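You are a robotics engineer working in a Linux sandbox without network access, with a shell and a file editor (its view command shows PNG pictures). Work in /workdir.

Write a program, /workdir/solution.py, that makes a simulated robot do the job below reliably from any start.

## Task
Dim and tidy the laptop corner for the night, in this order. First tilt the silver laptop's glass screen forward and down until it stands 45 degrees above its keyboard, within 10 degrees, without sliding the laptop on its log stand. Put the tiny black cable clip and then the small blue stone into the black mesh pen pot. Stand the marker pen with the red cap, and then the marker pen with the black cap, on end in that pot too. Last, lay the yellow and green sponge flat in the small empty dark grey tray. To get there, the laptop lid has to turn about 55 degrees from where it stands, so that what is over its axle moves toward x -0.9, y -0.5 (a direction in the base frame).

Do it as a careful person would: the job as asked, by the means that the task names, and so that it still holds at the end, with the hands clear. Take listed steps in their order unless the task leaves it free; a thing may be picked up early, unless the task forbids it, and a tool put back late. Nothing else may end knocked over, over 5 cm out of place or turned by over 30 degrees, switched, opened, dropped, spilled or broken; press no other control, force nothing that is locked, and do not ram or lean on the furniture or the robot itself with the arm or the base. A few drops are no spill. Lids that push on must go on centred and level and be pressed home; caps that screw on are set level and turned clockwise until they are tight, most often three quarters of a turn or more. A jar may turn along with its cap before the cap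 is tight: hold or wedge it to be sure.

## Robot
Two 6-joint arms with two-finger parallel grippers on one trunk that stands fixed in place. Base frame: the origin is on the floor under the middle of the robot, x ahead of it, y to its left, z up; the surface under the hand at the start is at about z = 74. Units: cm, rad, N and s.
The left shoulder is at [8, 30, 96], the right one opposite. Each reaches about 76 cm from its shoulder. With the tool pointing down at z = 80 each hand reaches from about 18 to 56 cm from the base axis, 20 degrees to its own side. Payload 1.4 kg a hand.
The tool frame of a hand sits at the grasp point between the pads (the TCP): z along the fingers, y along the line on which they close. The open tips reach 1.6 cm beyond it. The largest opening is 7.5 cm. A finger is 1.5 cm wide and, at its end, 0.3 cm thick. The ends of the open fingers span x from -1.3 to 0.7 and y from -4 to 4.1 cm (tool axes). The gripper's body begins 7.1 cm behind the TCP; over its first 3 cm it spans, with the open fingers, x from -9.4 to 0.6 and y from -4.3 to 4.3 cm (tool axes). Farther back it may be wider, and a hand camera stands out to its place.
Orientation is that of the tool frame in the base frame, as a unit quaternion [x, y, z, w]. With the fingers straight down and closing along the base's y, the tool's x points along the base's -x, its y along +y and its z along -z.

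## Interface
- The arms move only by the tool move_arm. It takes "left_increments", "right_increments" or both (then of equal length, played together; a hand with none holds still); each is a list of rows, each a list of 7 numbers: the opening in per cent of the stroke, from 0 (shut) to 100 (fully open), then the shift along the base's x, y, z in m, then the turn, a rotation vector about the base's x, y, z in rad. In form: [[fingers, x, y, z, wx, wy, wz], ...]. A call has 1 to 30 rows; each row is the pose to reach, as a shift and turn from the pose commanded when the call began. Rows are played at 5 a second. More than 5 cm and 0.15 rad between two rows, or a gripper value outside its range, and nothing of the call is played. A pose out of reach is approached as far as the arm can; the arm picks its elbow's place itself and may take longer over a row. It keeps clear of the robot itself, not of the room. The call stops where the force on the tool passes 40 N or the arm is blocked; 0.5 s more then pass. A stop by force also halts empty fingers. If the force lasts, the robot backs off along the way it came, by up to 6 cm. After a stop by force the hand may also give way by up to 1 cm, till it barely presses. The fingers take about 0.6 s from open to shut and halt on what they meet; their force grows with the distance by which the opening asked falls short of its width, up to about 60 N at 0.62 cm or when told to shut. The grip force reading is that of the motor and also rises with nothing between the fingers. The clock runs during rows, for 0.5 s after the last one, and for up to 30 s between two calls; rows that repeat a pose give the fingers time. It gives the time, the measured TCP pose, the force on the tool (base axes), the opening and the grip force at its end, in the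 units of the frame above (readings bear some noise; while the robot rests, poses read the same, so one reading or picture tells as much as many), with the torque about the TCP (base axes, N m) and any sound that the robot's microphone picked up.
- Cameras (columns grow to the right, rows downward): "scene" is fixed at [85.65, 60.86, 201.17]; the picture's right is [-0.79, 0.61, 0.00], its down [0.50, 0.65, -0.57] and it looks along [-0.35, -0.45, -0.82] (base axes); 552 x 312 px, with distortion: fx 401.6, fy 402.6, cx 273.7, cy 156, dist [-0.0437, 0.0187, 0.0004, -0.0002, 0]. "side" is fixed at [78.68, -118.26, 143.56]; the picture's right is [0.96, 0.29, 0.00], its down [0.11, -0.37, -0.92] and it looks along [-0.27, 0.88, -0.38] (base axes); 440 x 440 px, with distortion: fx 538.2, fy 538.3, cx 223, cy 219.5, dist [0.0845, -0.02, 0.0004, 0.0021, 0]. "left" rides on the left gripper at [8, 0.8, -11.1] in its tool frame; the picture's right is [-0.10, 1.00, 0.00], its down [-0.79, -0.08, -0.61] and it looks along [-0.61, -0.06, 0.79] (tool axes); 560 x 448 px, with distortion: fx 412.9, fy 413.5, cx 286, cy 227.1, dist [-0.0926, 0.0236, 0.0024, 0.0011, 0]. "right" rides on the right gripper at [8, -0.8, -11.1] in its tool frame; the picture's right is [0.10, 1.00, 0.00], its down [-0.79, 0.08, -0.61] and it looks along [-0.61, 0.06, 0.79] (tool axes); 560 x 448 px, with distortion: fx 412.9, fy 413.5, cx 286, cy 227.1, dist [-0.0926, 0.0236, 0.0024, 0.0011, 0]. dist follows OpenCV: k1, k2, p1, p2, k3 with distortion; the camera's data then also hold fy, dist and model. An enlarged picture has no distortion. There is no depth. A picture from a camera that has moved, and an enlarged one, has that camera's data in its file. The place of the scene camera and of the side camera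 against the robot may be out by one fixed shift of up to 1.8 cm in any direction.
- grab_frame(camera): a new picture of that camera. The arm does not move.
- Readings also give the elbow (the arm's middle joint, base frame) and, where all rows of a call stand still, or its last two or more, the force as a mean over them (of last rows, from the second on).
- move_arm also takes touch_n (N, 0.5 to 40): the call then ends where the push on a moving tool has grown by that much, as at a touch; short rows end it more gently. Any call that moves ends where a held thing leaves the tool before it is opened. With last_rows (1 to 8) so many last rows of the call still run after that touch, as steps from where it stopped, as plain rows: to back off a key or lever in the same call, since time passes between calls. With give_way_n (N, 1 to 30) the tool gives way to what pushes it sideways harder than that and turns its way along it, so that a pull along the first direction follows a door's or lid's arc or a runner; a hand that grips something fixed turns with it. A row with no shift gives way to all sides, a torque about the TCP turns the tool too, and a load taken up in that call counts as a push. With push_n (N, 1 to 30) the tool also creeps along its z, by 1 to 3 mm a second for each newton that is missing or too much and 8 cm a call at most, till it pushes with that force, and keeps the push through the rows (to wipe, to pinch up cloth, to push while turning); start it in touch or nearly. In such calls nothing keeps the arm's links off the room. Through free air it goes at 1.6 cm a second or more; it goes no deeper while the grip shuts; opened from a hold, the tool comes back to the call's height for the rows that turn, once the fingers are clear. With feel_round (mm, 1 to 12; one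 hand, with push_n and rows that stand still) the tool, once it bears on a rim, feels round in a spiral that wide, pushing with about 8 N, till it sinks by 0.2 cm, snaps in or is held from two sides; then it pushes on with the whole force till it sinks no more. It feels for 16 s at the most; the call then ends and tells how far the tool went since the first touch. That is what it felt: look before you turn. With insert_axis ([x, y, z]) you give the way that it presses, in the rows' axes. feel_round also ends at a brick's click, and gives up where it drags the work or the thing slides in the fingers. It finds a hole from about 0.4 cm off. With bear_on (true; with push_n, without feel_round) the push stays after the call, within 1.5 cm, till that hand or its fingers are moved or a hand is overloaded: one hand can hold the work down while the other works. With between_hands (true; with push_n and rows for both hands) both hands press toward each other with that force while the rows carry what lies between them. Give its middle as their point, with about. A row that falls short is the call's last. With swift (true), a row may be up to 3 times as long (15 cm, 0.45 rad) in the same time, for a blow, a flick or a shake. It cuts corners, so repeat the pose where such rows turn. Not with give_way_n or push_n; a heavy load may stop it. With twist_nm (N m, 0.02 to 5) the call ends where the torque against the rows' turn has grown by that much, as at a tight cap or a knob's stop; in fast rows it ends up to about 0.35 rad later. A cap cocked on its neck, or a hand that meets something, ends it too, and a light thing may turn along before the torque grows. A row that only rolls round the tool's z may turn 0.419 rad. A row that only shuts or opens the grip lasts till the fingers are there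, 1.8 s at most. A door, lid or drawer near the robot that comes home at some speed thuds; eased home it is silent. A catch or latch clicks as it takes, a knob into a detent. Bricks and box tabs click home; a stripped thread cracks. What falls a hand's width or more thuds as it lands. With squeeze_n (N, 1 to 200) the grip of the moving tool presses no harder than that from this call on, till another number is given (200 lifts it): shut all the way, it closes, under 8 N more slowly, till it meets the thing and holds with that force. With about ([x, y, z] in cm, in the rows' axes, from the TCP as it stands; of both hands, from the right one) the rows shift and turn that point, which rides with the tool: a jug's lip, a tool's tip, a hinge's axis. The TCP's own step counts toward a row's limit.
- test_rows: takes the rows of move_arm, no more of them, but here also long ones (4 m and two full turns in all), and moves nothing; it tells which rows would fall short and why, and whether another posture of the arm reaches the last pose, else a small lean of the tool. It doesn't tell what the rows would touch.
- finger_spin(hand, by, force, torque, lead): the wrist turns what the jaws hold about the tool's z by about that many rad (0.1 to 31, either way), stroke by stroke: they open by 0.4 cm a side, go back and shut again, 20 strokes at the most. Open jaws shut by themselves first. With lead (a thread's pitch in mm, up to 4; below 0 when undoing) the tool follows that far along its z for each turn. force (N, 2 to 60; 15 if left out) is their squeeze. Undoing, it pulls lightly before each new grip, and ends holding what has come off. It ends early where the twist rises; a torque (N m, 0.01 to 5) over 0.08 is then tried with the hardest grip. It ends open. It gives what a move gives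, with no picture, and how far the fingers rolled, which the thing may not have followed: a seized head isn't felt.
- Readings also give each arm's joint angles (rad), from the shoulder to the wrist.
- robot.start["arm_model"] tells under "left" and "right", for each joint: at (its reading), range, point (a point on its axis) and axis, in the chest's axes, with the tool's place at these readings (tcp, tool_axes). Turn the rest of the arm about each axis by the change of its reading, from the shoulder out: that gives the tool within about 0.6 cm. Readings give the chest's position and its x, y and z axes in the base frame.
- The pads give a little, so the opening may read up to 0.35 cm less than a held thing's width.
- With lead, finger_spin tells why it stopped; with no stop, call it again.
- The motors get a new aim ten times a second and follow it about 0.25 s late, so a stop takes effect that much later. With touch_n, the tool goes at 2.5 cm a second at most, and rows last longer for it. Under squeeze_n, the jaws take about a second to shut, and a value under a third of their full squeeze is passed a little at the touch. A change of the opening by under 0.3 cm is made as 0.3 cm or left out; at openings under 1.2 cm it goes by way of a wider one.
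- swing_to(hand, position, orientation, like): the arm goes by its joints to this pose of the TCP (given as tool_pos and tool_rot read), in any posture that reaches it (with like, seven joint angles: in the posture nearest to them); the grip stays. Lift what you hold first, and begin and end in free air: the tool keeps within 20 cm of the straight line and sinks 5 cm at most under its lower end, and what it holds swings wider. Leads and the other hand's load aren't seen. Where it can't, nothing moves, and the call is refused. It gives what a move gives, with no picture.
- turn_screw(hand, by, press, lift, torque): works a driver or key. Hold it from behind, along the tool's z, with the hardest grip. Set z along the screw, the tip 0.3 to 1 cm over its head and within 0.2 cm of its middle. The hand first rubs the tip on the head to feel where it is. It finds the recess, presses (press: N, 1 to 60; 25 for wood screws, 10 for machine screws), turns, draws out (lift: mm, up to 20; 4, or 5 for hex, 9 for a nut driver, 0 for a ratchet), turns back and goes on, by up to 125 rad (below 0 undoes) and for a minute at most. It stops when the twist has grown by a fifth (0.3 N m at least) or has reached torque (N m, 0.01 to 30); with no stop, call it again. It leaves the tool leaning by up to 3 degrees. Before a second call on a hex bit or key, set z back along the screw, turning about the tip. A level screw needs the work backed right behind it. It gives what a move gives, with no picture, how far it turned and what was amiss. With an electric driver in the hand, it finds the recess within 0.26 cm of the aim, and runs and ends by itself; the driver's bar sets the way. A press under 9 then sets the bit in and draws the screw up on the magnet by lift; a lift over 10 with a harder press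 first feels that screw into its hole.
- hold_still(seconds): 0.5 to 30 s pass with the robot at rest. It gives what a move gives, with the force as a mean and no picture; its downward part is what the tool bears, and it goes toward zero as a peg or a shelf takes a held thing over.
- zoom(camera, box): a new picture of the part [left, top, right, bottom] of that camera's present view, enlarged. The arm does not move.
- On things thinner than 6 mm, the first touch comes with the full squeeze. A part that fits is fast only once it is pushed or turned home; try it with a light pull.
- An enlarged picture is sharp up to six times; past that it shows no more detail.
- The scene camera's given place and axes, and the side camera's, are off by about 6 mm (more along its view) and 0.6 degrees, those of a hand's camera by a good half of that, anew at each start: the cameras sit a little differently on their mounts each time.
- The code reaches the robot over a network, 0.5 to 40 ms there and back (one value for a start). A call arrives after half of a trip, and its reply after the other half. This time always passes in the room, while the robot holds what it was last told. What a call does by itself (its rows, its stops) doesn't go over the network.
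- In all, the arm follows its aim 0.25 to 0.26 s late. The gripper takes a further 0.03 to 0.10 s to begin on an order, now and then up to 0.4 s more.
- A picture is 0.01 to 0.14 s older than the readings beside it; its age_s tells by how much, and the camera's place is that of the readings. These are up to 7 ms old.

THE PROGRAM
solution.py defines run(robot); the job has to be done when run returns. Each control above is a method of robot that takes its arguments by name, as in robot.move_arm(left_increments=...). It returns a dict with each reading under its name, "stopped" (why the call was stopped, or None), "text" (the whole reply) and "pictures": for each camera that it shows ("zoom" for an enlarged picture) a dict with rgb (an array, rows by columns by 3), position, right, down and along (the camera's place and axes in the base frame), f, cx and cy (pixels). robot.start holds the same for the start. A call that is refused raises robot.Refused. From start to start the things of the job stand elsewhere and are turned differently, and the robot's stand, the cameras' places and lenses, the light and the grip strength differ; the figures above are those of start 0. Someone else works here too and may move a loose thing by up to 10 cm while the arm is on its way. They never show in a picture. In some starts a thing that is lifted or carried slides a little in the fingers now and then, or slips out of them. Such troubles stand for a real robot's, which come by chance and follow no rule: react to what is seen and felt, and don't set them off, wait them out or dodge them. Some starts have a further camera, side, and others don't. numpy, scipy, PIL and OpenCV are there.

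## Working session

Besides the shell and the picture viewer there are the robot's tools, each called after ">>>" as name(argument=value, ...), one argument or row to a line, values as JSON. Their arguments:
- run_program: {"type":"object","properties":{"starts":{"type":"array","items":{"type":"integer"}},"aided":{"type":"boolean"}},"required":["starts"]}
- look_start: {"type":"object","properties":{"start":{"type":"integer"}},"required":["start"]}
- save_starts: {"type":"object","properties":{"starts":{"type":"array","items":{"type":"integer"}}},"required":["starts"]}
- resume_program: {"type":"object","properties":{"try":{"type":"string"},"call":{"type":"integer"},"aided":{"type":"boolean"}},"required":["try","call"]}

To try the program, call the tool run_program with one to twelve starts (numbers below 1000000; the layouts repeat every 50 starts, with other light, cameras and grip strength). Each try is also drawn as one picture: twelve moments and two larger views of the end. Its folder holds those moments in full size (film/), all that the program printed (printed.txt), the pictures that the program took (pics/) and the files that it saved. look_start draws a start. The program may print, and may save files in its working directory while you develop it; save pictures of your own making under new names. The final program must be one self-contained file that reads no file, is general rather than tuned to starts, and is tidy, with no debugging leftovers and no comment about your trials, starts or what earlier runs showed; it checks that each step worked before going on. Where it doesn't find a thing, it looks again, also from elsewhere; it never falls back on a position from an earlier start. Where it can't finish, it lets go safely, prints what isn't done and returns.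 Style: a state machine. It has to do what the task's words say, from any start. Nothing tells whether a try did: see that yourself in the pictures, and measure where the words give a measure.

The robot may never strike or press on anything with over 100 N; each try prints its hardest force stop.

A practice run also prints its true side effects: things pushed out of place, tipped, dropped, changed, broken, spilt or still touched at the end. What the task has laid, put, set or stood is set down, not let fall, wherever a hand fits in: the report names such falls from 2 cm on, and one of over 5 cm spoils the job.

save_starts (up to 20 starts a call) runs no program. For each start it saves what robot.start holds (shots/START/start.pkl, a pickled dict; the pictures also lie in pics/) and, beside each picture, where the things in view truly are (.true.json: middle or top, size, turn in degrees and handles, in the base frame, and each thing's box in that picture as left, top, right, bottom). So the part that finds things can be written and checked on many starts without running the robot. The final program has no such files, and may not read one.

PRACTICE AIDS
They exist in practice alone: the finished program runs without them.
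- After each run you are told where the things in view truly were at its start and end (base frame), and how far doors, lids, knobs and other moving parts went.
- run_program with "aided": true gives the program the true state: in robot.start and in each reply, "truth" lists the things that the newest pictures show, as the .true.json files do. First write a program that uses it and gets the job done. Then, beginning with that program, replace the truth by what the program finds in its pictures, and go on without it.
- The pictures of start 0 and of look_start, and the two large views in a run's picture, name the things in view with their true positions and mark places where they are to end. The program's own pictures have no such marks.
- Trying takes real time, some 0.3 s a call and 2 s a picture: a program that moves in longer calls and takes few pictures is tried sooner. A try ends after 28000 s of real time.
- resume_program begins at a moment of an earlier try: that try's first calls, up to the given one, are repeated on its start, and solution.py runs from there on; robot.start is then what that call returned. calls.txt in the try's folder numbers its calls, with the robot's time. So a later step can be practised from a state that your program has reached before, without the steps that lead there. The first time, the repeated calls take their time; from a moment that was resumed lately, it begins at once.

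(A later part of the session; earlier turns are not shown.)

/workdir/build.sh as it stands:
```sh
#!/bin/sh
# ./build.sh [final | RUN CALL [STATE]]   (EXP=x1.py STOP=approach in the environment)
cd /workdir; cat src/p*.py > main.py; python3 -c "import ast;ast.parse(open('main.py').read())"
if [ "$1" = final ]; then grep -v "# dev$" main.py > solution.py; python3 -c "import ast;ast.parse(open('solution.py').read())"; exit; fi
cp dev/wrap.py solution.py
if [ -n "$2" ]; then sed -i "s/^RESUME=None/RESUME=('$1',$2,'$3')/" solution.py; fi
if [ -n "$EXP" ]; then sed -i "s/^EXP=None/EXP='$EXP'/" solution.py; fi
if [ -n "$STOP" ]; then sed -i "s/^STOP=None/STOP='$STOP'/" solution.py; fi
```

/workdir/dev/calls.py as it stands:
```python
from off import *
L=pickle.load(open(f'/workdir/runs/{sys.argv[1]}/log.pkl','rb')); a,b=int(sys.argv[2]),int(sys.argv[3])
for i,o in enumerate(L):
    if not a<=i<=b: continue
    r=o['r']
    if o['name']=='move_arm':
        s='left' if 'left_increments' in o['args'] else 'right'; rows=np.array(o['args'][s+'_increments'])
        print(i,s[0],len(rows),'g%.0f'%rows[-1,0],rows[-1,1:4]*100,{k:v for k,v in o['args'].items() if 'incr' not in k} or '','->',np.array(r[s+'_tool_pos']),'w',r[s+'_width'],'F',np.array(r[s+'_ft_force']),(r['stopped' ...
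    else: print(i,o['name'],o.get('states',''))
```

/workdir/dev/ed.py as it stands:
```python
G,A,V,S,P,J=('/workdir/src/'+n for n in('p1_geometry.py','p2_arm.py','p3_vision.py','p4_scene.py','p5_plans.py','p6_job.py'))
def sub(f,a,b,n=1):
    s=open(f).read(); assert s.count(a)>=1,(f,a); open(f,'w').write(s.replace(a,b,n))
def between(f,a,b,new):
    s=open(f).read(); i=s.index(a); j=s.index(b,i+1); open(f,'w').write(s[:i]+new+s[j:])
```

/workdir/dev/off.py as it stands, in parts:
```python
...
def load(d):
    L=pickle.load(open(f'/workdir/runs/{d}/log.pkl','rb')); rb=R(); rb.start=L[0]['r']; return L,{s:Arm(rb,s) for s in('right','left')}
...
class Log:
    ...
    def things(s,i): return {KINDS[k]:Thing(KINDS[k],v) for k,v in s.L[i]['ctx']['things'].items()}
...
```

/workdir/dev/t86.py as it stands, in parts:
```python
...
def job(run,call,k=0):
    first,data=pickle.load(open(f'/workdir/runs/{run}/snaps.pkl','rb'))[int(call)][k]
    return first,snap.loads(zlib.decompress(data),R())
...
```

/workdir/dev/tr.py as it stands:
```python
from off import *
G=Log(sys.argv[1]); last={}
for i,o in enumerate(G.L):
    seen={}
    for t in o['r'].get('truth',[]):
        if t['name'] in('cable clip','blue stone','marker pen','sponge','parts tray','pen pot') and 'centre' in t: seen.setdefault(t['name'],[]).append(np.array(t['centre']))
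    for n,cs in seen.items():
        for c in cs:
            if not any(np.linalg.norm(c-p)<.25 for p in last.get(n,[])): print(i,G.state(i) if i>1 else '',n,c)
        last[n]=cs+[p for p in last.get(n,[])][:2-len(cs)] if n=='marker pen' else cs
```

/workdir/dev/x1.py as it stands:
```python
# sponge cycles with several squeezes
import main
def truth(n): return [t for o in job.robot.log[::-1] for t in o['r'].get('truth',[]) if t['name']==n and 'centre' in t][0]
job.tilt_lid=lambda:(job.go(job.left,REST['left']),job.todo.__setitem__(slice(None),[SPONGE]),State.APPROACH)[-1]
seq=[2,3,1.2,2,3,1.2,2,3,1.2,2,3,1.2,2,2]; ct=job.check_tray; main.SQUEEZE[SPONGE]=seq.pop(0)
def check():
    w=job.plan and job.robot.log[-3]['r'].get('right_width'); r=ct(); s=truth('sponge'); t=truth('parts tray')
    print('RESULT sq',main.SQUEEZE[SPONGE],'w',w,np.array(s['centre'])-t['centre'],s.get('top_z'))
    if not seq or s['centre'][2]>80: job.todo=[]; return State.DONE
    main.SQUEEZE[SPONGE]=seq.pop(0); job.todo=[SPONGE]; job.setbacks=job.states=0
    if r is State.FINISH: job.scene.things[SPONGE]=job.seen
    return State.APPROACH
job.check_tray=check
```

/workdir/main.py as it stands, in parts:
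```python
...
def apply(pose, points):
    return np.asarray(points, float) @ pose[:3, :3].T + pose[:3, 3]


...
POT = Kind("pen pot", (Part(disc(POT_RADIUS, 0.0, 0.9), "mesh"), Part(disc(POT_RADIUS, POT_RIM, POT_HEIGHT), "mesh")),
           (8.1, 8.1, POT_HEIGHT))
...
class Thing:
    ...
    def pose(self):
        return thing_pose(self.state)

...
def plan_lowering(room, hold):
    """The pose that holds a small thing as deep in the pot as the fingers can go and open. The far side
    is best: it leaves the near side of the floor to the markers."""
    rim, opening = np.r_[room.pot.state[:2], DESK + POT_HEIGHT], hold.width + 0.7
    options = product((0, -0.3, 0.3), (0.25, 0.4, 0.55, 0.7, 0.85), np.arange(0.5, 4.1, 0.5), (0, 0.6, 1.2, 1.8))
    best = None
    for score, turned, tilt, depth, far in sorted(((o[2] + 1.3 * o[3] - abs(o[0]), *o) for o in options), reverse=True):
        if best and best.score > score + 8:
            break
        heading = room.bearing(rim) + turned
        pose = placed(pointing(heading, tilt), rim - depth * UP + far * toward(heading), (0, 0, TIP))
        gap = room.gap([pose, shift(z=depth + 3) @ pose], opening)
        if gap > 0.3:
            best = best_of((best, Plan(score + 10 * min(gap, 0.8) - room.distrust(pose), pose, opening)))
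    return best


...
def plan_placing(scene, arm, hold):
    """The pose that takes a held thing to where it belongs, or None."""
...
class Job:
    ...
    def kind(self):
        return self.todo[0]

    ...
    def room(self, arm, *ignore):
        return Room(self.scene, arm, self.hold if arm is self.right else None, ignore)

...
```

View /workdir/view/a.png

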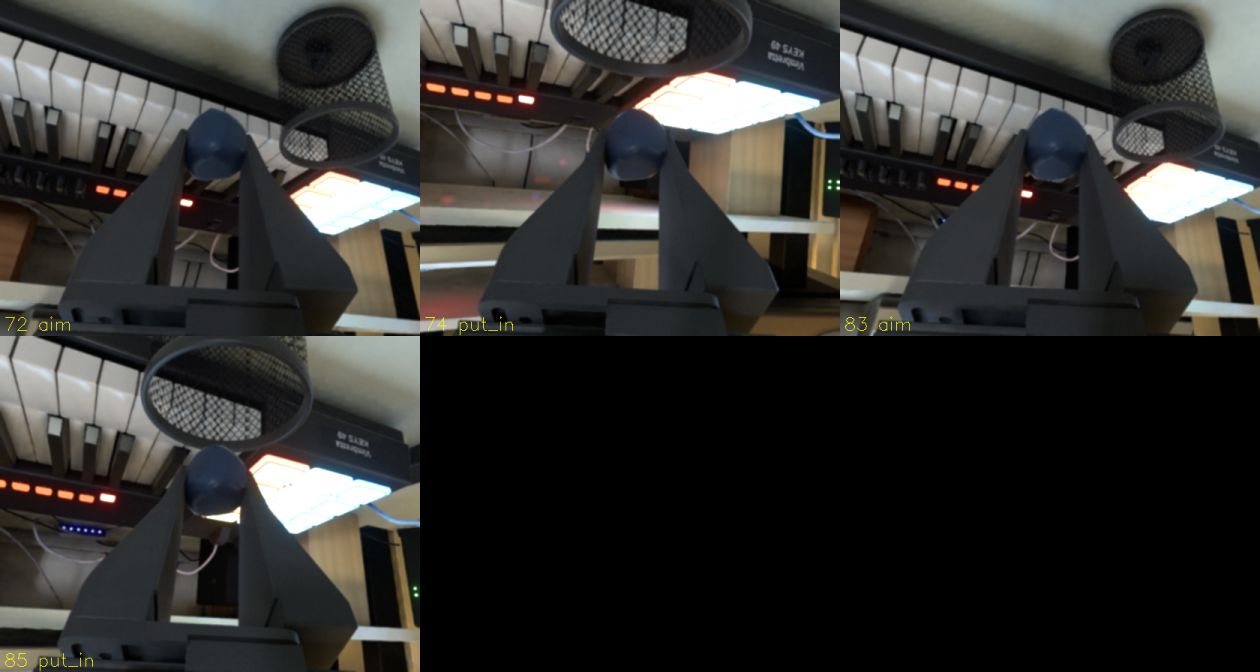

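```bash
cd /workdir/dev; cat > t97.py <<'E'
from off import *
from t86 import job
for d in sys.argv[1:]:
    Sn=pickle.load(open(f'/workdir/runs/{d}/snaps.pkl','rb')); out=[]; seen=set()
    for c,l in Sn.items():
        for k,(n,_) in enumerate(l):
            if n=='put_in':
                _,D=job(d,c,k); h=D['hold']
                if h.kind.name in seen: continue
                seen.add(h.kind.name); p=plan_placing(D['scene'],D['right'],h); pot=D['scene'].things[POT].state
                if p is None: out.append('None'); continue
                mid=apply(p.pose@h.pose,(0,0,1.1)); out.append(f'{h.kind.name[-5:]} off {np.hypot(*(mid-pot[:3])[:2]):.1f} z {mid[2]:.1f} tilt {np.arccos(-p.pose[2,2]):.2f}')
    print(d[4:],' | '.join(out))
E
R="048_start128 048_start88 048_start119 048_start105 044_start60 045_start80"; python3 t97.py $R; cd ..; cat > /tmp/e.py <<'E'
from ed import *
sub(P,'''    is best: it leaves the near side of the floor to the markers."""
''','''    is best: it leaves the near side of the floor to the markers. The thing itself keeps well clear of the rim."""
    room.load[:, 3] += 0.6
''')
E
PYTHONPATH=dev python3 /tmp/e.py && ./build.sh; cd dev; echo; python3 t97.py $R; python3 tr.py 048_start101 | awk '$1>=112 && $1<=126'; python3 calls.py 048_start101 116 124 | cut -c1-160
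```

```text
start128  clip off 1.2 z 81.6 tilt 0.70 | stone off 1.4 z 82.6 tilt 0.85
start88  clip off 1.3 z 81.5 tilt 0.70 | stone off 1.1 z 82.8 tilt 0.85
start119  clip off 1.3 z 82.3 tilt 0.85 | stone off 1.4 z 82.8 tilt 0.85
start105  clip off 1.0 z 81.5 tilt 0.55 | stone off 0.8 z 82.2 tilt 0.70
start60  clip off 1.2 z 81.5 tilt 0.70 | stone off 0.7 z 82.2 tilt 0.70
start80  clip off 1.2 z 81.4 tilt 0.70 | stone off 0.8 z 82.2 tilt 0.70

start128  clip off 1.2 z 81.6 tilt 0.70 | stone off 1.4 z 82.6 tilt 0.85
start88  clip off 1.3 z 81.5 tilt 0.70 | stone off 1.1 z 82.8 tilt 0.85
start119  clip off 1.3 z 82.3 tilt 0.85 | stone off 1.4 z 82.8 tilt 0.85
start105  clip off 1.0 z 81.5 tilt 0.55 | stone off 0.8 z 82.2 tilt 0.70
start60  clip off 1.2 z 81.5 tilt 0.70 | stone off 0.7 z 82.2 tilt 0.70
start80  clip off 1.2 z 81.4 tilt 0.70 | stone off 0.8 z 82.2 tilt 0.70
119 grasp marker pen [48.5 -6.5 74.9]
116 grab_frame 
117 r 7 g47 [ 0.65 -4.98 -3.66]  -> [ 46.09 -20.41  81.88] w 3.5 F [-0.5  0.1  1.7]  
118 grab_frame ['grasp']
119 r 6 g47 [-0.03  0.41 -1.86] {'touch_n': 18.0} -> [ 46.13 -20.2   80.12] w 3.5 F [ 0.  -0.2  1.1]  
120 r 6 g47 [ 0.04 -0.44 -1.97] {'touch_n': 18.0} -> [ 46.14 -20.39  78.2 ] w 3.5 F [-0.2 -0.4  1.7]  
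121 r 6 g47 [-0.09  0.37 -2.17] {'touch_n': 18.0} -> [ 46.14 -20.18  76.12] w 3.5 F [-1.  -0.9  2.6]  
122 r 4 g0 [0. 0. 0.] {'squeeze_n': 25} -> [ 46.16 -20.15  76.12] w 0.0 F [ 0.8 -0.3  2.4]  
123 r 4 g47 [0. 0. 0.]  -> [ 46.15 -20.15  76.12] w 3.5 F [-0.8 -0.4  0.9]  ['recover']
124 r 10 g47 [ 0.5  -0.02  7.11]  -> [ 46.06 -20.12  81.94] w 3.5 F [-0.6 -0.6 -1.9]  ['approach']
```

```bash
cd /workdir; cat build.sh; wc -l src/*.py; diff -r src dev/src_v5
```

```text
#!/bin/sh
# ./build.sh [final | RUN CALL [STATE]]   (EXP=x1.py STOP=approach in the environment)
cd /workdir; cat src/p*.py > main.py; python3 -c "import ast;ast.parse(open('main.py').read())"
if [ "$1" = final ]; then grep -v "# dev$" main.py > solution.py; python3 -c "import ast;ast.parse(open('solution.py').read())"; exit; fi
cp dev/wrap.py solution.py
if [ -n "$2" ]; then sed -i "s/^RESUME=None/RESUME=('$1',$2,'$3')/" solution.py; fi
if [ -n "$EXP" ]; then sed -i "s/^EXP=None/EXP='$EXP'/" solution.py; fi
if [ -n "$STOP" ]; then sed -i "s/^STOP=None/STOP='$STOP'/" solution.py; fi
   118 src/p1_geometry.py
   243 src/p2_arm.py
   613 src/p3_vision.py
   222 src/p4_scene.py
   453 src/p5_plans.py
   531 src/p6_job.py
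  2180 total
diff -r src/p5_plans.py dev/src_v5/p5_plans.py
7c7
< HOOK = (FINGER_EDGE, 0, -2.3)        # the point of the fingers that draws the lid
---
> HOOK = (FINGER_EDGE, 0, -1.5)        # the point of the fingers that draws the lid
276,277c276
<     is best: it leaves the near side of the floor to the markers. The thing itself keeps well clear of the rim."""
<     room.load[:, 3] += 0.6
---
>     is best: it leaves the near side of the floor to the markers."""
diff -r src/p6_job.py dev/src_v5/p6_job.py
73c73
<         self.setbacks = self.states = self.blind_looks = self.short_pulls = 0
---
>         self.setbacks = self.states = self.blind_looks = 0
238,241c238,239
<         """Draws the lid forward; after a pull that fell short, with the fingers lower and a little farther."""
<         arm, lid, extra = self.left, self.scene.things[LID], min(self.short_pulls, 2)
<         lowered = Thing(LID, lid.state - (0, 0, 0.6 * extra, 0, 0))
<         poses = plan_tilting(self.room(arm, LID), lowered, LID_GOAL + (1 - 2 * extra) * DEG)
---
>         arm, lid = self.left, self.scene.things[LID]
>         poses = plan_tilting(self.room(arm, LID), lid, LID_GOAL + DEG)
264d261
<             self.short_pulls += 1
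```

```bash
cd /workdir; sed -n 1,40p src/p5_plans.py; sed -n 262,330p src/p5_plans.py; cat dev/t97.py
```

```text
# ------------------------------------------------------------------------------------ plans

CLUTTER_HEIGHT = 6.5                 # taken for whatever stands on the desk and is not known
AMPLE = 2.5                          # more clearance than this is no better
ARMS_APART = 2.5                     # the robot halts an arm this near to the other
HOVER = 6.0
HOOK = (FINGER_EDGE, 0, -2.3)        # the point of the fingers that draws the lid


@dataclass
class Hold:
    """A thing in the hand: its pose in tool axes and, for a marker, which end is its foot."""
    kind: Kind
    pose: np.ndarray
    foot: int = 0
    width: float = 0.0

    def __post_init__(self):
        """The fingers centre what they grip, and square it up if it is long."""
        inside = (0, 0, self.kind.size[2] / 2)
        middle, side = apply(self.pose, inside), self.pose[:3, 1]
        if self.kind in (*MARKERS, SPONGE):
            self.pose = turn(*np.cross(side, (0, np.sign(side[1]), 0))) @ self.pose
        self.pose = placed(self.pose, middle * [1, 0, 1], inside)

    def parts(self):
        return [apply(self.pose, part.points) for part in self.kind.parts]

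    def ends(self):
        """A marker's foot and head in tool axes."""
        return apply(self.pose, [(end * MARKER_END, 0, MARKER_AXIS) for end in (self.foot, -self.foot)])

    def spheres(self):
        length, width, height = self.kind.size
        radius = min(width, height) / 2
        xs = np.linspace(radius - length / 2, length / 2 - radius, int(length / radius) - 1)
        points = list(product(xs, {radius - width / 2, width / 2 - radius}, (height / 2,)))
        return np.c_[apply(self.pose, points), np.full(len(points), radius)]


    plans = []
    for (spot, heading, foot, cost), tilt, lean, opening in product(ways, tilts, leans, openings):
        pose = pinch(apply(thing.pose, spot), heading, tilt, lean, thing.state[2] - DESK + tip_height, opening)
        gap = room.gap([pose, shift(z=HOVER) @ pose], opening, landing=True)
        if gap > 0:
            cost += 0.3 * (openings[0] - opening) + 5 * abs(lean) + (0 if kind in MARKERS else 1.5 * abs(tilt))
            cost += 0.2 * abs(wrapped(heading - room.bearing(thing.state)))
            cost += room.distrust(pose)
            plans.append(Plan(gap - cost, pose, opening, Hold(kind, invert(pose) @ thing.pose, foot, kind.size[1])))
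    return sorted(plans, key=lambda plan: -plan.score)


def plan_lowering(room, hold):
    """The pose that holds a small thing as deep in the pot as the fingers can go and open. The far side
    is best: it leaves the near side of the floor to the markers. The thing itself keeps well clear of the rim."""
    room.load[:, 3] += 0.6
    rim, opening = np.r_[room.pot.state[:2], DESK + POT_HEIGHT], hold.width + 0.7
    options = product((0, -0.3, 0.3), (0.25, 0.4, 0.55, 0.7, 0.85), np.arange(0.5, 4.1, 0.5), (0, 0.6, 1.2, 1.8))
    best = None
    for score, turned, tilt, depth, far in sorted(((o[2] + 1.3 * o[3] - abs(o[0]), *o) for o in options), reverse=True):
        if best and best.score > score + 8:
            break
        heading = room.bearing(rim) + turned
        pose = placed(pointing(heading, tilt), rim - depth * UP + far * toward(heading), (0, 0, TIP))
        gap = room.gap([pose, shift(z=depth + 3) @ pose], opening)
        if gap > 0.3:
            best = best_of((best, Plan(score + 10 * min(gap, 0.8) - room.distrust(pose), pose, opening)))
    return best


def floor_room(scene, spots):
    """How much room a marker's foot has at these spots of the pot's floor."""
    taken = [(*spot, 1.75 if kind is STONE else 1.3) for kind, spot in scene.lying.items()]
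    taken += [(*points[0, :2], MARKER_RADIUS - 0.1) for points in scene.standing.values()]
    taken = np.array(taken + [(*spot, 0.6) for spot in scene.blocked] + [(99, 99, 0)])
    return (np.linalg.norm(spots[:, None, :2] - taken[:, :2], axis=2) - taken[:, 2]).min(axis=1) - MARKER_RADIUS


def landings(scene, bearing):
    """Spots by the pot's wall at which a marker's foot may come down, with their scores. The first
    marker leaves a good spot to the second, if it can a nearer one."""
    spots = ring(2.8, 24, POT_FLOOR)
    free = floor_room(scene, spots)
    scores = 4 * np.tanh(1.2 * free + 0.25)
    if not scene.standing:
        left = np.minimum(free, np.linalg.norm(spots[:, None] - spots, axis=2) - 2.4)
        second = (2.5 * np.tanh(1.2 * left + 0.25) - 0.15 * spots @ toward(bearing)).max(axis=1)
        scores += second - second.max()
    return zip(spots, scores)


def beside_marker(scene, way):
    """What a marker's way scores by keeping clear of one that stands in the pot. A nudge does little harm."""
    swept = np.array([foot + np.linspace(0, 1.4, 12)[:, None] * lean for foot, lean in way]).reshape(-1, 1, 3)
    gaps = [np.linalg.norm(swept - other, axis=-1).min() - 2 * MARKER_RADIUS for other in scene.standing.values()]
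    return min(gaps + [1.0]) + 2 * min(gaps + [0.0])


def ways_in(scene, spot):
    """The ways, with their scores, on which a marker's foot goes from over the rim to a spot of the floor."""
    heights = (5.4, 4.2, 2.4, 0.6, -1.3) if scene.standing else (3.0, 1.8, 0.6, -1.3)
    for entry, share in product(np.r_[ring(2.1, 12, POT_HEIGHT), ring(1.1, 6, POT_HEIGHT)], (0.5, 0.8)):
        gate, lean = entry * [share, share, 1], entry - spot
        places = [gate + height * UP for height in heights] + [(entry + spot) / 2 + 1.2 * UP]
        way = [(place, lean) for place in places + [spot + height * UP for height in (3.2, 1.3, 0)]]
        past = min([np.linalg.norm((gate - other[-1])[:2]) - 2.9 for other in scene.standing.values()] + [0])
        if np.linalg.norm(lean[:2]) < 3.6:
            cost = 2 * np.linalg.norm(gate[:2]) * (share - 0.5) + 0.4 * np.linalg.norm((entry - 0.4 * spot)[:2])
            yield beside_marker(scene, way[3:]) + 3 * past - cost, way
from off import *
from t86 import job
for d in sys.argv[1:]:
    Sn=pickle.load(open(f'/workdir/runs/{d}/snaps.pkl','rb')); out=[]; seen=set()
    for c,l in Sn.items():
        for k,(n,_) in enumerate(l):
            if n=='put_in':
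                _,D=job(d,c,k); h=D['hold']
                if h.kind.name in seen: continue
                seen.add(h.kind.name); p=plan_placing(D['scene'],D['right'],h); pot=D['scene'].things[POT].state
                if p is None: out.append('None'); continue
                mid=apply(p.pose@h.pose,(0,0,1.1)); out.append(f'{h.kind.name[-5:]} off {np.hypot(*(mid-pot[:3])[:2]):.1f} z {mid[2]:.1f} tilt {np.arccos(-p.pose[2,2]):.2f}')
    print(d[4:],' | '.join(out))
```

```bash
cd /workdir; cat src/p6_job.py
```

```text
# -------------------------------------------------------------------------------------- job

def stance(x, y, z, heading, tilt):
    return shift(x, y, z) @ pointing(heading, tilt)


def down_to(pose, *heights):
    return [shift(z=height) @ pose for height in (*heights, 0)]


DESK_VIEWS = [stance(*values) for values in (
    (40, -28, 96, 0, 0.4), (40, -24, 100, 1.2, 0.4), (32, -44, 98, 0.8, -0.1), (26, -42, 95, 0.7, 0.3),
    (24, -30, 97, 0.2, 0), (22, -10, 98, 0.3, 0), (30, -22, 100, -0.7, 0.1), (32, -26, 100, -1.1, 0.3))]
FURTHER_DESK_VIEWS = [stance(*values) for values in (
    (46, -42, 96, -0.5, 0.2), (50, -30, 96, 0.3, 0.35), (46, -16, 97, 0.9, 0.35), (32, -8, 96, 1.0, 0.1),
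    (26, -20, 94, 0.4, -0.3), (28, -44, 95, -0.8, -0.2))]
LID_VIEWS = {"right": [stance(28, -22, 106, 0.8, 1.1), stance(28, -10, 98, 0.9, 1.2), stance(32, -16, 98, 0.8, 1.2)],
             "left": [stance(32, 32, 98, 0, 1.0), stance(24, 26, 106, 0.4, 0.9), stance(32, 20, 98, 0.4, 1.1)]}
REST = {"right": stance(28, -36, 98, 0, 0.2), "left": stance(24, 48, 98, 0.7, 0.2)}

LID_GOAL, LID_TOLERANCE = 45 * DEG, 6 * DEG
SQUEEZE = {CLIP: 15, STONE: 25, RED_MARKER: 25, BLACK_MARKER: 25, SPONGE: 2}
GRIP_WIDTH = {CLIP: (1.0, 3.0), STONE: (1.8, 3.8), RED_MARKER: (1.2, 2.3), BLACK_MARKER: (1.2, 2.3), SPONGE: (2.0, 7.0)}
STEPS = {LID: "tilt the laptop's screen to 45 degrees", CLIP: "put the cable clip into the pot",
         STONE: "put the blue stone into the pot", RED_MARKER: "stand the marker with the red cap in the pot",
         BLACK_MARKER: "stand the marker with the black cap in the pot", SPONGE: "lay the sponge in the tray"}
MOST_SETBACKS, MOST_STATES, MOST_PROBES = 8, 70, 4       # for each step
MOST_PUSH = 2.5                      # once the markers have pushed the pot so far, no more spots are tried
MOST_TIME = 1090.0


class State(Enum):
    SURVEY = auto()
    FIND_LID = auto()
    TILT_LID = auto()
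    CHECK_LID = auto()
    SEARCH = auto()
    APPROACH = auto()
    GRASP = auto()
    AIM = auto()
    PUT_IN = auto()
    OFFER = auto()
    STAND = auto()
    LAY = auto()
    RELEASE = auto()
    SET_DOWN = auto()
    CHECK_POT = auto()
    CHECK_TRAY = auto()
    RECOVER = auto()
    FINISH = auto()
    DONE = auto()


class Job:
    """The state machine. Each state is a method of the same name that returns the next state."""

    def __init__(self, robot):
        self.robot = robot
        self.right, self.left = Arm(robot, "right"), Arm(robot, "left")
        self.scene = Scene([self.right, self.left])
        self.todo = list(STEPS)
        self.plan = None
        self.hold = None
        self.feet = {}                   # the end that each marker in the pot stands on
        self.lost = set()                # the things that have to be searched for
        self.sought = set()              # those that have been, in this step
        self.released = False            # whether the thing was last seen in or over its place ...
        self.gone = False                # ... and has since been looked for all over the desk in vain
        self.watching = None             # while the left hand looks at the pot, its first picture
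        self.unpushed = None             # the pot as it stood before the first marker
        self.setbacks = self.states = self.blind_looks = self.short_pulls = 0

    def run(self):
        state = State.SURVEY
        while state is not State.DONE:
            self.states += 1
            try:
                state = getattr(self, state.name.lower())()
            except (Setback, self.robot.Refused) as trouble:
                print(f"Setback in {state.name}: {trouble}")
                if isinstance(trouble, Cornered) and self.plan:
                    self.scene.failures.append(self.plan.pose)
                self.setbacks += 1
                state = State.DONE if state is State.FINISH else State.RECOVER
            for view in self.scene.views:
                view.maps.clear()
            spent = self.setbacks > MOST_SETBACKS or self.states > MOST_STATES or self.right.time > MOST_TIME
            if spent and state is not State.DONE:
                state = State.FINISH
        for kind in self.todo:
            print(f"Not done: {STEPS[kind]}.")

    # Helpers

    @property
    def kind(self):
        return self.todo[0]

    @property
    def target(self):
        return TRAY if self.kind is SPONGE else POT

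    @property
    def load(self):
        return self.hold.parts() if self.hold else ()

    def step_done(self):
        print(f"Done: {STEPS[self.todo.pop(0)]}.")
        self.released = self.gone = False
        self.lost, self.sought = set(), set()
        self.setbacks = self.states = self.blind_looks = 0
        return State.APPROACH if self.todo else State.FINISH

    def lose(self, kind):
        self.lost.add(kind)
        return Setback(f"the {kind.name} is not where it was")

    def room(self, arm, *ignore):
        return Room(self.scene, arm, self.hold if arm is self.right else None, ignore)

    def go(self, arm, pose, *ignore):
        goal = arm.solve(pose)
        if goal is None:
            raise Setback("a pose is out of reach")
        arm.follow(self.room(arm, *ignore).route(goal, max(arm.width, arm.opening)))

    def look(self, arm):
        picture = self.robot.grab_frame(camera=arm.side)["pictures"][arm.side]
        return View(arm, picture, self.load if arm is self.right else ())

    def tour(self, arm, poses):
        """Pictures from those of the poses that are clear, one after the other."""
        for pose in poses:
            if self.room(arm).gap([pose], arm.width) > 1.5:
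                with suppress(Cornered):
                    self.go(arm, pose)
                    yield self.look(arm)

    def sight(self, kind):
        """Takes a picture, brings the scene up to date with it and returns a thing as it lies from the hand."""
        view = self.look(self.right)
        sighting = self.scene.observe(view, kind)
        if sighting:
            view.play[:] = 0
            view.reset()
            fit(sighting, [view], NEARBY)
        return sighting

    def inspect(self, kind):
        """Two pictures of the pot or the tray from different sides."""
        arm = self.right
        if not self.hold:
            arm.opening = STROKE
        room = self.room(arm, kind if kind is TRAY else None)
        poses = viewpoints(room, self.scene.things[kind], max(arm.width, arm.opening), self.load)
        views = list(islice(self.tour(arm, poses), 2))
        if not views:
            raise Setback(f"the {kind.name} can't be looked at")
        return views

    def inspect_pot(self):
        """Two pictures of the pot, and what they show in it."""
        views, pot = self.inspect(POT), self.scene.things[POT].copy()
        if fit(pot, views, NEARBY) < 0.8 * SURE:
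            if POT not in self.sought:
                raise self.lose(POT)
            pot = self.scene.things[POT]
        feet = {marker: foot for marker, foot in self.feet.items() if not self.hold or marker is not self.kind}
        return views, self.scene.look_into(pot, views, feet)

    def watch(self):
        """Takes the pot's place and the held marker's pose from the left hand's camera."""
        arm, scene, tool = self.left, self.scene, self.right.tool()
        if not self.watching:
            poses = watchpoints(self.room(arm), tool, self.hold)
            if not poses:
                raise Setback("the left hand has no view of the pot")
            arm.opening = STROKE
            self.go(arm, poses[3 * self.blind_looks % len(poses)])
        view = self.look(arm)
        if not self.watching:
            self.watching = view
            scene.align(view)
        view.play = self.watching.play
        view.reset()
        for part in hand_parts(self.right.width):
            view.hide(apply(tool, part))
        pot = scene.things[POT].copy()
        quality = fit_rim(pot, [view], 3.0)
        print("pot", round(quality, 2), pot.state[:3] - scene.things[POT].state[:3], end=" ")  # dev
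        hold = find_held(view, tool, self.hold)
        if hold is None or quality < 0.7 * SURE:
            self.blind_looks += 1
            raise Setback("the left camera does not show the marker over the pot")
        self.hold, scene.things[POT] = hold, pot

    def park(self):
        if self.watching:
            self.go(self.left, REST["left"])
            self.watching = None

    def along(self, way):
        """The poses that take the held marker along a planned way."""
        middle = self.scene.things[POT].state[:3]
        return [standing_pose(self.hold, self.plan.heading, middle + foot, lean) for foot, lean in way]

    def let_go(self, opening, retreat):
        """Opens the fingers where they are and withdraws them by this vector."""
        self.right.grip(opening)
        self.hold = None
        self.right.slide(shift(*retreat) @ self.right.tool(), pace=1.5)

    def let_go_of_sponge(self):
        """A fingertip that rubs up the sponge's side catches in it, and the hand swerves toward the robot as
        it begins to rise. So it begins before the fingers open, and goes on a little outward."""
        self.right.slide(shift(z=0.9) @ self.right.tool(), pace=0.5)
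        self.let_go(STROKE, 2.8 * UP + 0.25 * toward(self.right.joints[0]))

    # The lid

    def survey(self):
        self.left.opening = 0
        self.left.slide(placed(self.left.tool(), np.array([26, self.left.tool()[1, 3], 95])))
        self.scene.survey(list(self.tour(self.right, DESK_VIEWS)))
        return State.FIND_LID

    def find_lid(self):
        for arm in (self.right, self.left):
            arm.opening = 0
            sightings = (self.scene.find_lid(view) for view in self.tour(arm, LID_VIEWS[arm.side]))
            if not list(islice(filter(None, sightings), 2)):
                raise Setback(f"the {arm.side} camera does not show the laptop's screen")
        return State.TILT_LID

    def tilt_lid(self):
        """Draws the lid forward; after a pull that fell short, with the fingers lower and a little farther."""
        arm, lid, extra = self.left, self.scene.things[LID], min(self.short_pulls, 2)
        lowered = Thing(LID, lid.state - (0, 0, 0.6 * extra, 0, 0))
        poses = plan_tilting(self.room(arm, LID), lowered, LID_GOAL + (1 - 2 * extra) * DEG)
        if poses is None:
            raise Setback("the lid is out of reach")
        self.go(arm, poses[0])
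        arm.slide(poses[0], within=0.7)
        if arm.lower(poses[1], within=0.7) > 1.5:
            raise Setback("the fingers did not get behind the lid")
        try:
            arm.follow([arm.solve(pose) for pose in poses[2:-1]], pace=1.0)
        finally:
            edge = apply(arm.tool(), HOOK) - lid.state[:3]
            self.scene.things[LID] = Thing(LID, np.r_[lid.state[:4], np.arctan2(edge[2], edge @ toward(lid.state[3]))])
        arm.slide(poses[-1])
        self.go(arm, REST["left"])
        return State.CHECK_LID

    def check_lid(self):
        angles = (self.scene.measure_lid(view) for view in self.tour(self.right, LID_VIEWS["right"][::-1]))
        angle = next(filter(None, angles), None)
        if angle is None:
            raise Setback("the laptop's screen does not show")
        print(f"The screen stands at {angle / DEG:.0f} degrees.")
        if angle > LID_GOAL + LID_TOLERANCE:
            self.short_pulls += 1
            raise Setback("the lid is not yet far enough down")
        return self.step_done() if angle > LID_GOAL - 10 * DEG else State.FINISH

    # Taking a thing

    def search(self):
        """Looks over the desk, near the hand first, till it has found what is lost."""
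        arm, scene, views = self.right, self.scene, []
        then = State.AIM if self.hold else State.CHECK_POT if self.released and POT in self.lost else State.APPROACH
        self.lost |= {POT, TRAY, self.kind if then is State.APPROACH else POT} - scene.things.keys()
        self.sought |= self.lost
        if not self.hold:
            arm.opening = STROKE
        hidden = hand_mask(arm, arm.opening, self.load)
        near = np.r_[ring(4, 6, DESK), ring(10, 12, DESK)] + arm.tool()[:3, 3] * [1, 1, 0]
        poses = sorted(DESK_VIEWS, key=lambda pose: -share_in_view(arm, pose, hidden, near))
        for view in self.tour(arm, poses + FURTHER_DESK_VIEWS):
            if scene.observe(view, POT):
                self.lost.discard(POT)
            views.append(view)
            if len(views) % 2 == 0:
                self.lost = scene.renew(self.lost, views)
                if not self.lost:
                    return then
        if self.lost == {self.kind} and self.released and self.target is POT:
            self.gone = True
            return State.CHECK_POT
        self.setbacks += 3
        raise Setback("not to be found: " + ", ".join(kind.name for kind in self.lost))

    def approach(self):
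        arm, kind = self.right, self.kind
        if not {kind, POT, TRAY} <= self.scene.things.keys():
            return State.SEARCH
        thing = self.scene.things[kind].copy()
        plan = self.plan = plan_grasp(self.scene, arm, thing)[0]
        if plan is None:
            self.lost.add(kind)
            raise Setback(f"there is no way to take the {kind.name}")
        arm.opening = plan.opening
        grip = invert(thing.pose) @ plan.pose
        for pose in (*viewpoints(self.room(arm, kind), thing, plan.opening, like=plan.pose)[:1], None):
            self.go(arm, shift(z=HOVER) @ plan.pose if pose is None else pose)
            sighting = self.sight(kind)
            if sighting is None:
                self.scene.failures.append(plan.pose)
                raise self.lose(kind)
            if sighting.distance(thing) > 1.2:
                return State.APPROACH
            sighting.state[2] = thing.state[2]
            if kind is STONE:
                sighting.state[3] = thing.state[3]
            plan.pose = sighting.pose @ grip
        return State.GRASP

    def grasp(self):
        arm, plan, kind = self.right, self.plan, self.kind
        if arm.descend(down_to(plan.pose, 4.0, 2.2)) > 0.8:
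            self.scene.failures.append(plan.pose)
            raise Setback(f"the fingers did not get round the {kind.name}")
        missed = invert(arm.tool()) @ plan.pose
        arm.grip(0, squeeze_n=SQUEEZE[kind])
        narrowest, widest = GRIP_WIDTH[kind]
        if not narrowest < arm.width < widest:
            arm.grip(plan.opening)
            raise Setback(f"the fingers missed the {kind.name}")
        self.hold = Hold(kind, missed @ plan.hold.pose, plan.hold.foot, arm.width)
        self.released = False
        del self.scene.things[kind]
        arm.slide(shift(z=HOVER) @ plan.pose, pace=1.5)
        return State.AIM

    # Placing it

    def aim(self):
        """Makes sure where the pot or the tray is and, for a marker, where there is room."""
        arm, target = self.right, self.scene.things[self.target]
        plan = plan_placing(self.scene, arm, self.hold)
        if plan is None:
            return State.SET_DOWN
        if self.kind in MARKERS:
            self.inspect_pot()
            return State.OFFER
        room, like = (self.room(arm, TRAY), plan.pose) if self.kind is SPONGE else (self.room(arm), None)
        for pose in viewpoints(room, target, arm.width, self.load, like)[:3]:
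            self.go(arm, pose)
            sighting = self.sight(self.target)
            if sighting:
                self.scene.things[self.target] = resting(self.target, sighting.pose)
                break
        else:
            if self.target not in self.sought:
                raise self.lose(self.target)
        return State.LAY if self.kind is SPONGE else State.PUT_IN

    def put_in(self):
        arm, pot = self.right, self.scene.things[POT].copy()
        plan = plan_placing(self.scene, arm, self.hold)
        if plan is None:
            return State.SET_DOWN
        above = (DESK + POT_HEIGHT + 3 - apply(plan.pose, (0, 0, TIP))[2]) * UP
        self.go(arm, shift(*above) @ plan.pose)
        self.released = True
        self.scene.stir()
        sighting = self.sight(POT)
        if sighting is None and self.setbacks == 0 or sighting and sighting.distance(pot) > 1.5:
            raise Setback("the pot does not show under the hand")
        pose = shift(*((sighting or pot).state - pot.state)[:2]) @ plan.pose
        short = arm.descend(down_to(pose, above[2] - 1.3, above[2] - 2.6), within=0.5)
        if short >= 1.0 or arm.width < self.hold.width - 0.6:
            self.scene.failures.append(pose)
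            raise Setback(f"the {self.kind.name} did not get into the pot")
        self.let_go(plan.opening, above)
        arm.grip(0)
        if arm.width > 0.5:
            self.hold = replace(self.plan.hold, width=arm.width)
            raise Setback(f"the {self.kind.name} stayed in the fingers")
        return State.CHECK_POT

    def offer(self):
        """Holds the marker over the pot, till the left camera shows it there as planned."""
        plan = self.plan = plan_placing(self.scene, self.right, self.hold)
        if plan is None:
            return State.SET_DOWN
        planned = self.along(plan.way_in)[0]
        self.go(self.right, planned)
        self.released, self.feet[self.kind] = True, self.hold.foot
        self.watch()
        way = self.along(plan.way_in + plan.way_up)
        clear = self.room(self.right).gap(way, plan.opening, landing=True) > 0
        return State.STAND if clear and np.linalg.norm(difference(planned, way[0])) < 1.2 else State.OFFER

    def stand(self):
        """Lowers the marker's foot to the floor. Where it meets the stone or the clip, other spots are tried."""
        arm, scene, plan = self.right, self.scene, self.plan
        way = self.along(plan.way_in)
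        arm.slide(way[1])
        arm.descend(way[2:], within=0.9)
        short = (arm.tool() - way[-1])[2, 3]
        print("short", round(short, 2), "spot", plan.way_in[-1][0], "lean", plan.way_up[-1][1], "score", round(plan.score, 1))  # dev
        scene.stir()
        self.unpushed = self.unpushed or scene.things[POT].copy()
        may_probe = len(scene.blocked) < MOST_PROBES and scene.things[POT].distance(self.unpushed) < MOST_PUSH
        if short > 3.2 or short > 1.0 and may_probe:
            arm.slide(way[0], pace=2.0)
            if short > 3.2:
                scene.failures.append(plan.pose)
                raise Setback(f"the {self.kind.name} did not get into the pot")
            scene.blocked.append(plan.way_in[-1][0][:2])
            return State.AIM
        *inward, upright = (shift(z=short * (short > 1.0)) @ pose for pose in self.along(plan.way_up))
        for pose in inward[bool(scene.standing):]:
            arm.slide(pose, within=0.4, pace=0.8)
        arm.lower(upright, within=0.4)
        ends = apply(arm.tool(), self.hold.ends())
        print("ends", (ends - scene.things[POT].state[:3]).ravel())  # dev
        retreat, room = (ends[1] - ends[0]) * 0.45, self.room(arm)
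        roomy = (width for width in (6.0, 5.0, 4.2) if room.gap(down_to(arm.tool(), 3), width, landing=True) > 0.8)
        scene.standing[self.kind] = np.linspace(*ends, 18) - scene.things[POT].state[:3]
        scene.blocked.clear()
        self.let_go(next(roomy, plan.opening), retreat)
        self.park()
        return State.CHECK_POT

    def lay(self):
        arm = self.right
        plan = plan_placing(self.scene, arm, self.hold)
        if plan is None:
            return State.SET_DOWN
        self.go(arm, shift(z=HOVER) @ plan.pose, TRAY)
        if arm.descend(down_to(plan.pose, 4.4, 3.0, 1.7), within=0.3) > 0.7:
            raise Setback("the sponge did not get into the tray")
        return State.RELEASE

    def release(self):
        """Lets go of the sponge. If it then hangs on a finger, setting it down and gripping it anew frees it."""
        arm, seated = self.right, self.right.tool()
        self.let_go_of_sponge()
        sponge = search_tray([self.look(arm)], self.scene.things[TRAY])
        if sponge and sponge.state[2] < DESK + TRAY_FLOOR + 0.7 or self.setbacks > MOST_SETBACKS - 4:
            arm.slide(shift(z=HOVER) @ seated)
            return State.CHECK_TRAY
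        print("The sponge has not stayed in the tray.")
        self.setbacks += 1
        arm.lower(seated)
        arm.grip(0, squeeze_n=SQUEEZE[SPONGE])
        return State.RELEASE

    def set_down(self):
        """Puts the held thing on a bare part of the desk, where it can be taken in a better way."""
        arm, hold = self.right, self.hold
        self.park()
        plans = plan_setting_down(self.room(arm), hold)
        if not plans:
            raise Setback("there is no bare place on the desk")
        rests = [(plan, resting(hold.kind, plan.pose @ hold.pose)) for plan in plans]
        handy = (rest for rest in rests if plan_grasp(self.scene, arm, rest[1])[1])
        plan, thing = next(handy, rests[0])
        self.go(arm, shift(z=HOVER) @ plan.pose)
        arm.descend(down_to(plan.pose, 3.5, 1.5), within=0.3)
        if hold.kind is SPONGE:
            self.let_go_of_sponge()
        else:
            self.let_go(plan.opening, HOVER * UP)
        self.scene.things[hold.kind] = thing
        return State.APPROACH

    # Checks

    def check_pot(self):
        kind, (views, shown) = self.kind, self.inspect_pot()
        for view in views:
            view.hide(apply(self.scene.things[POT].pose, POT.points))
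        if not (kind in shown and kind in MARKERS) and self.scene.find(kind, views, self.scene.things[POT]):
            raise Setback(f"the {kind.name} lies beside the pot")
        return self.step_done() if kind in shown or self.gone else State.SEARCH

    def check_tray(self):
        views, tray = self.inspect(TRAY), self.scene.things[TRAY].copy()
        sponge = search_tray(views, tray)
        if sponge is None:
            raise Setback("the sponge does not show in the tray")
        bulk = apply(sponge.pose, LAID_SPONGES[-1].points)
        for view in views:
            view.hide(bulk)
        refine(tray, views, (12, 7, 4), NEARBY)
        corners = np.abs(apply(invert(tray.pose), bulk)[:, :2])
        print("sponge", corners.max(axis=0), tray.state - self.scene.things[TRAY].state)  # dev
        if abs(sponge.state[4]) < 0.1 and np.all(corners < np.array(TRAY_INSIDE) / 2 + 0.5):
            return self.step_done()
        self.scene.things[SPONGE] = Thing(SPONGE, (*sponge.state[:3], sponge.state[3] - np.pi / 2, 0), "not sponge")
        self.setbacks += 1
        return State.APPROACH

    # Setbacks and the end

    def recover(self):
        """Lifts the hands clear and takes stock."""
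        for arm in (self.left, self.right):
            room = self.room(arm)
            if room.clearance(arm.joints, arm.width) < AMPLE:
                arm.slide(arm.tool(room.raised(arm.joints, HOVER, arm.width)), pace=2.0)
        self.park()
        if self.kind is LID:
            if LID not in self.scene.things or self.scene.things[LID].state[4] > 80 * DEG:
                return State.FIND_LID
            self.go(self.left, REST["left"])
            return State.TILT_LID if self.scene.things[LID].state[4] > LID_GOAL + LID_TOLERANCE else State.CHECK_LID
        if self.hold:
            self.right.grip(0, squeeze_n=SQUEEZE[self.kind])
            if self.right.width < GRIP_WIDTH[self.kind][0]:
                self.hold = None
        if self.lost or not (self.hold or self.kind in self.scene.things):
            return State.SEARCH
        return State.AIM if self.hold else State.APPROACH

    def finish(self):
        if self.hold:
            self.set_down()
        for arm in (self.right, self.left):
            self.go(arm, REST[arm.side])
        return State.DONE


def run(robot):
    cv2.setNumThreads(1)
    Job(robot).run()
```

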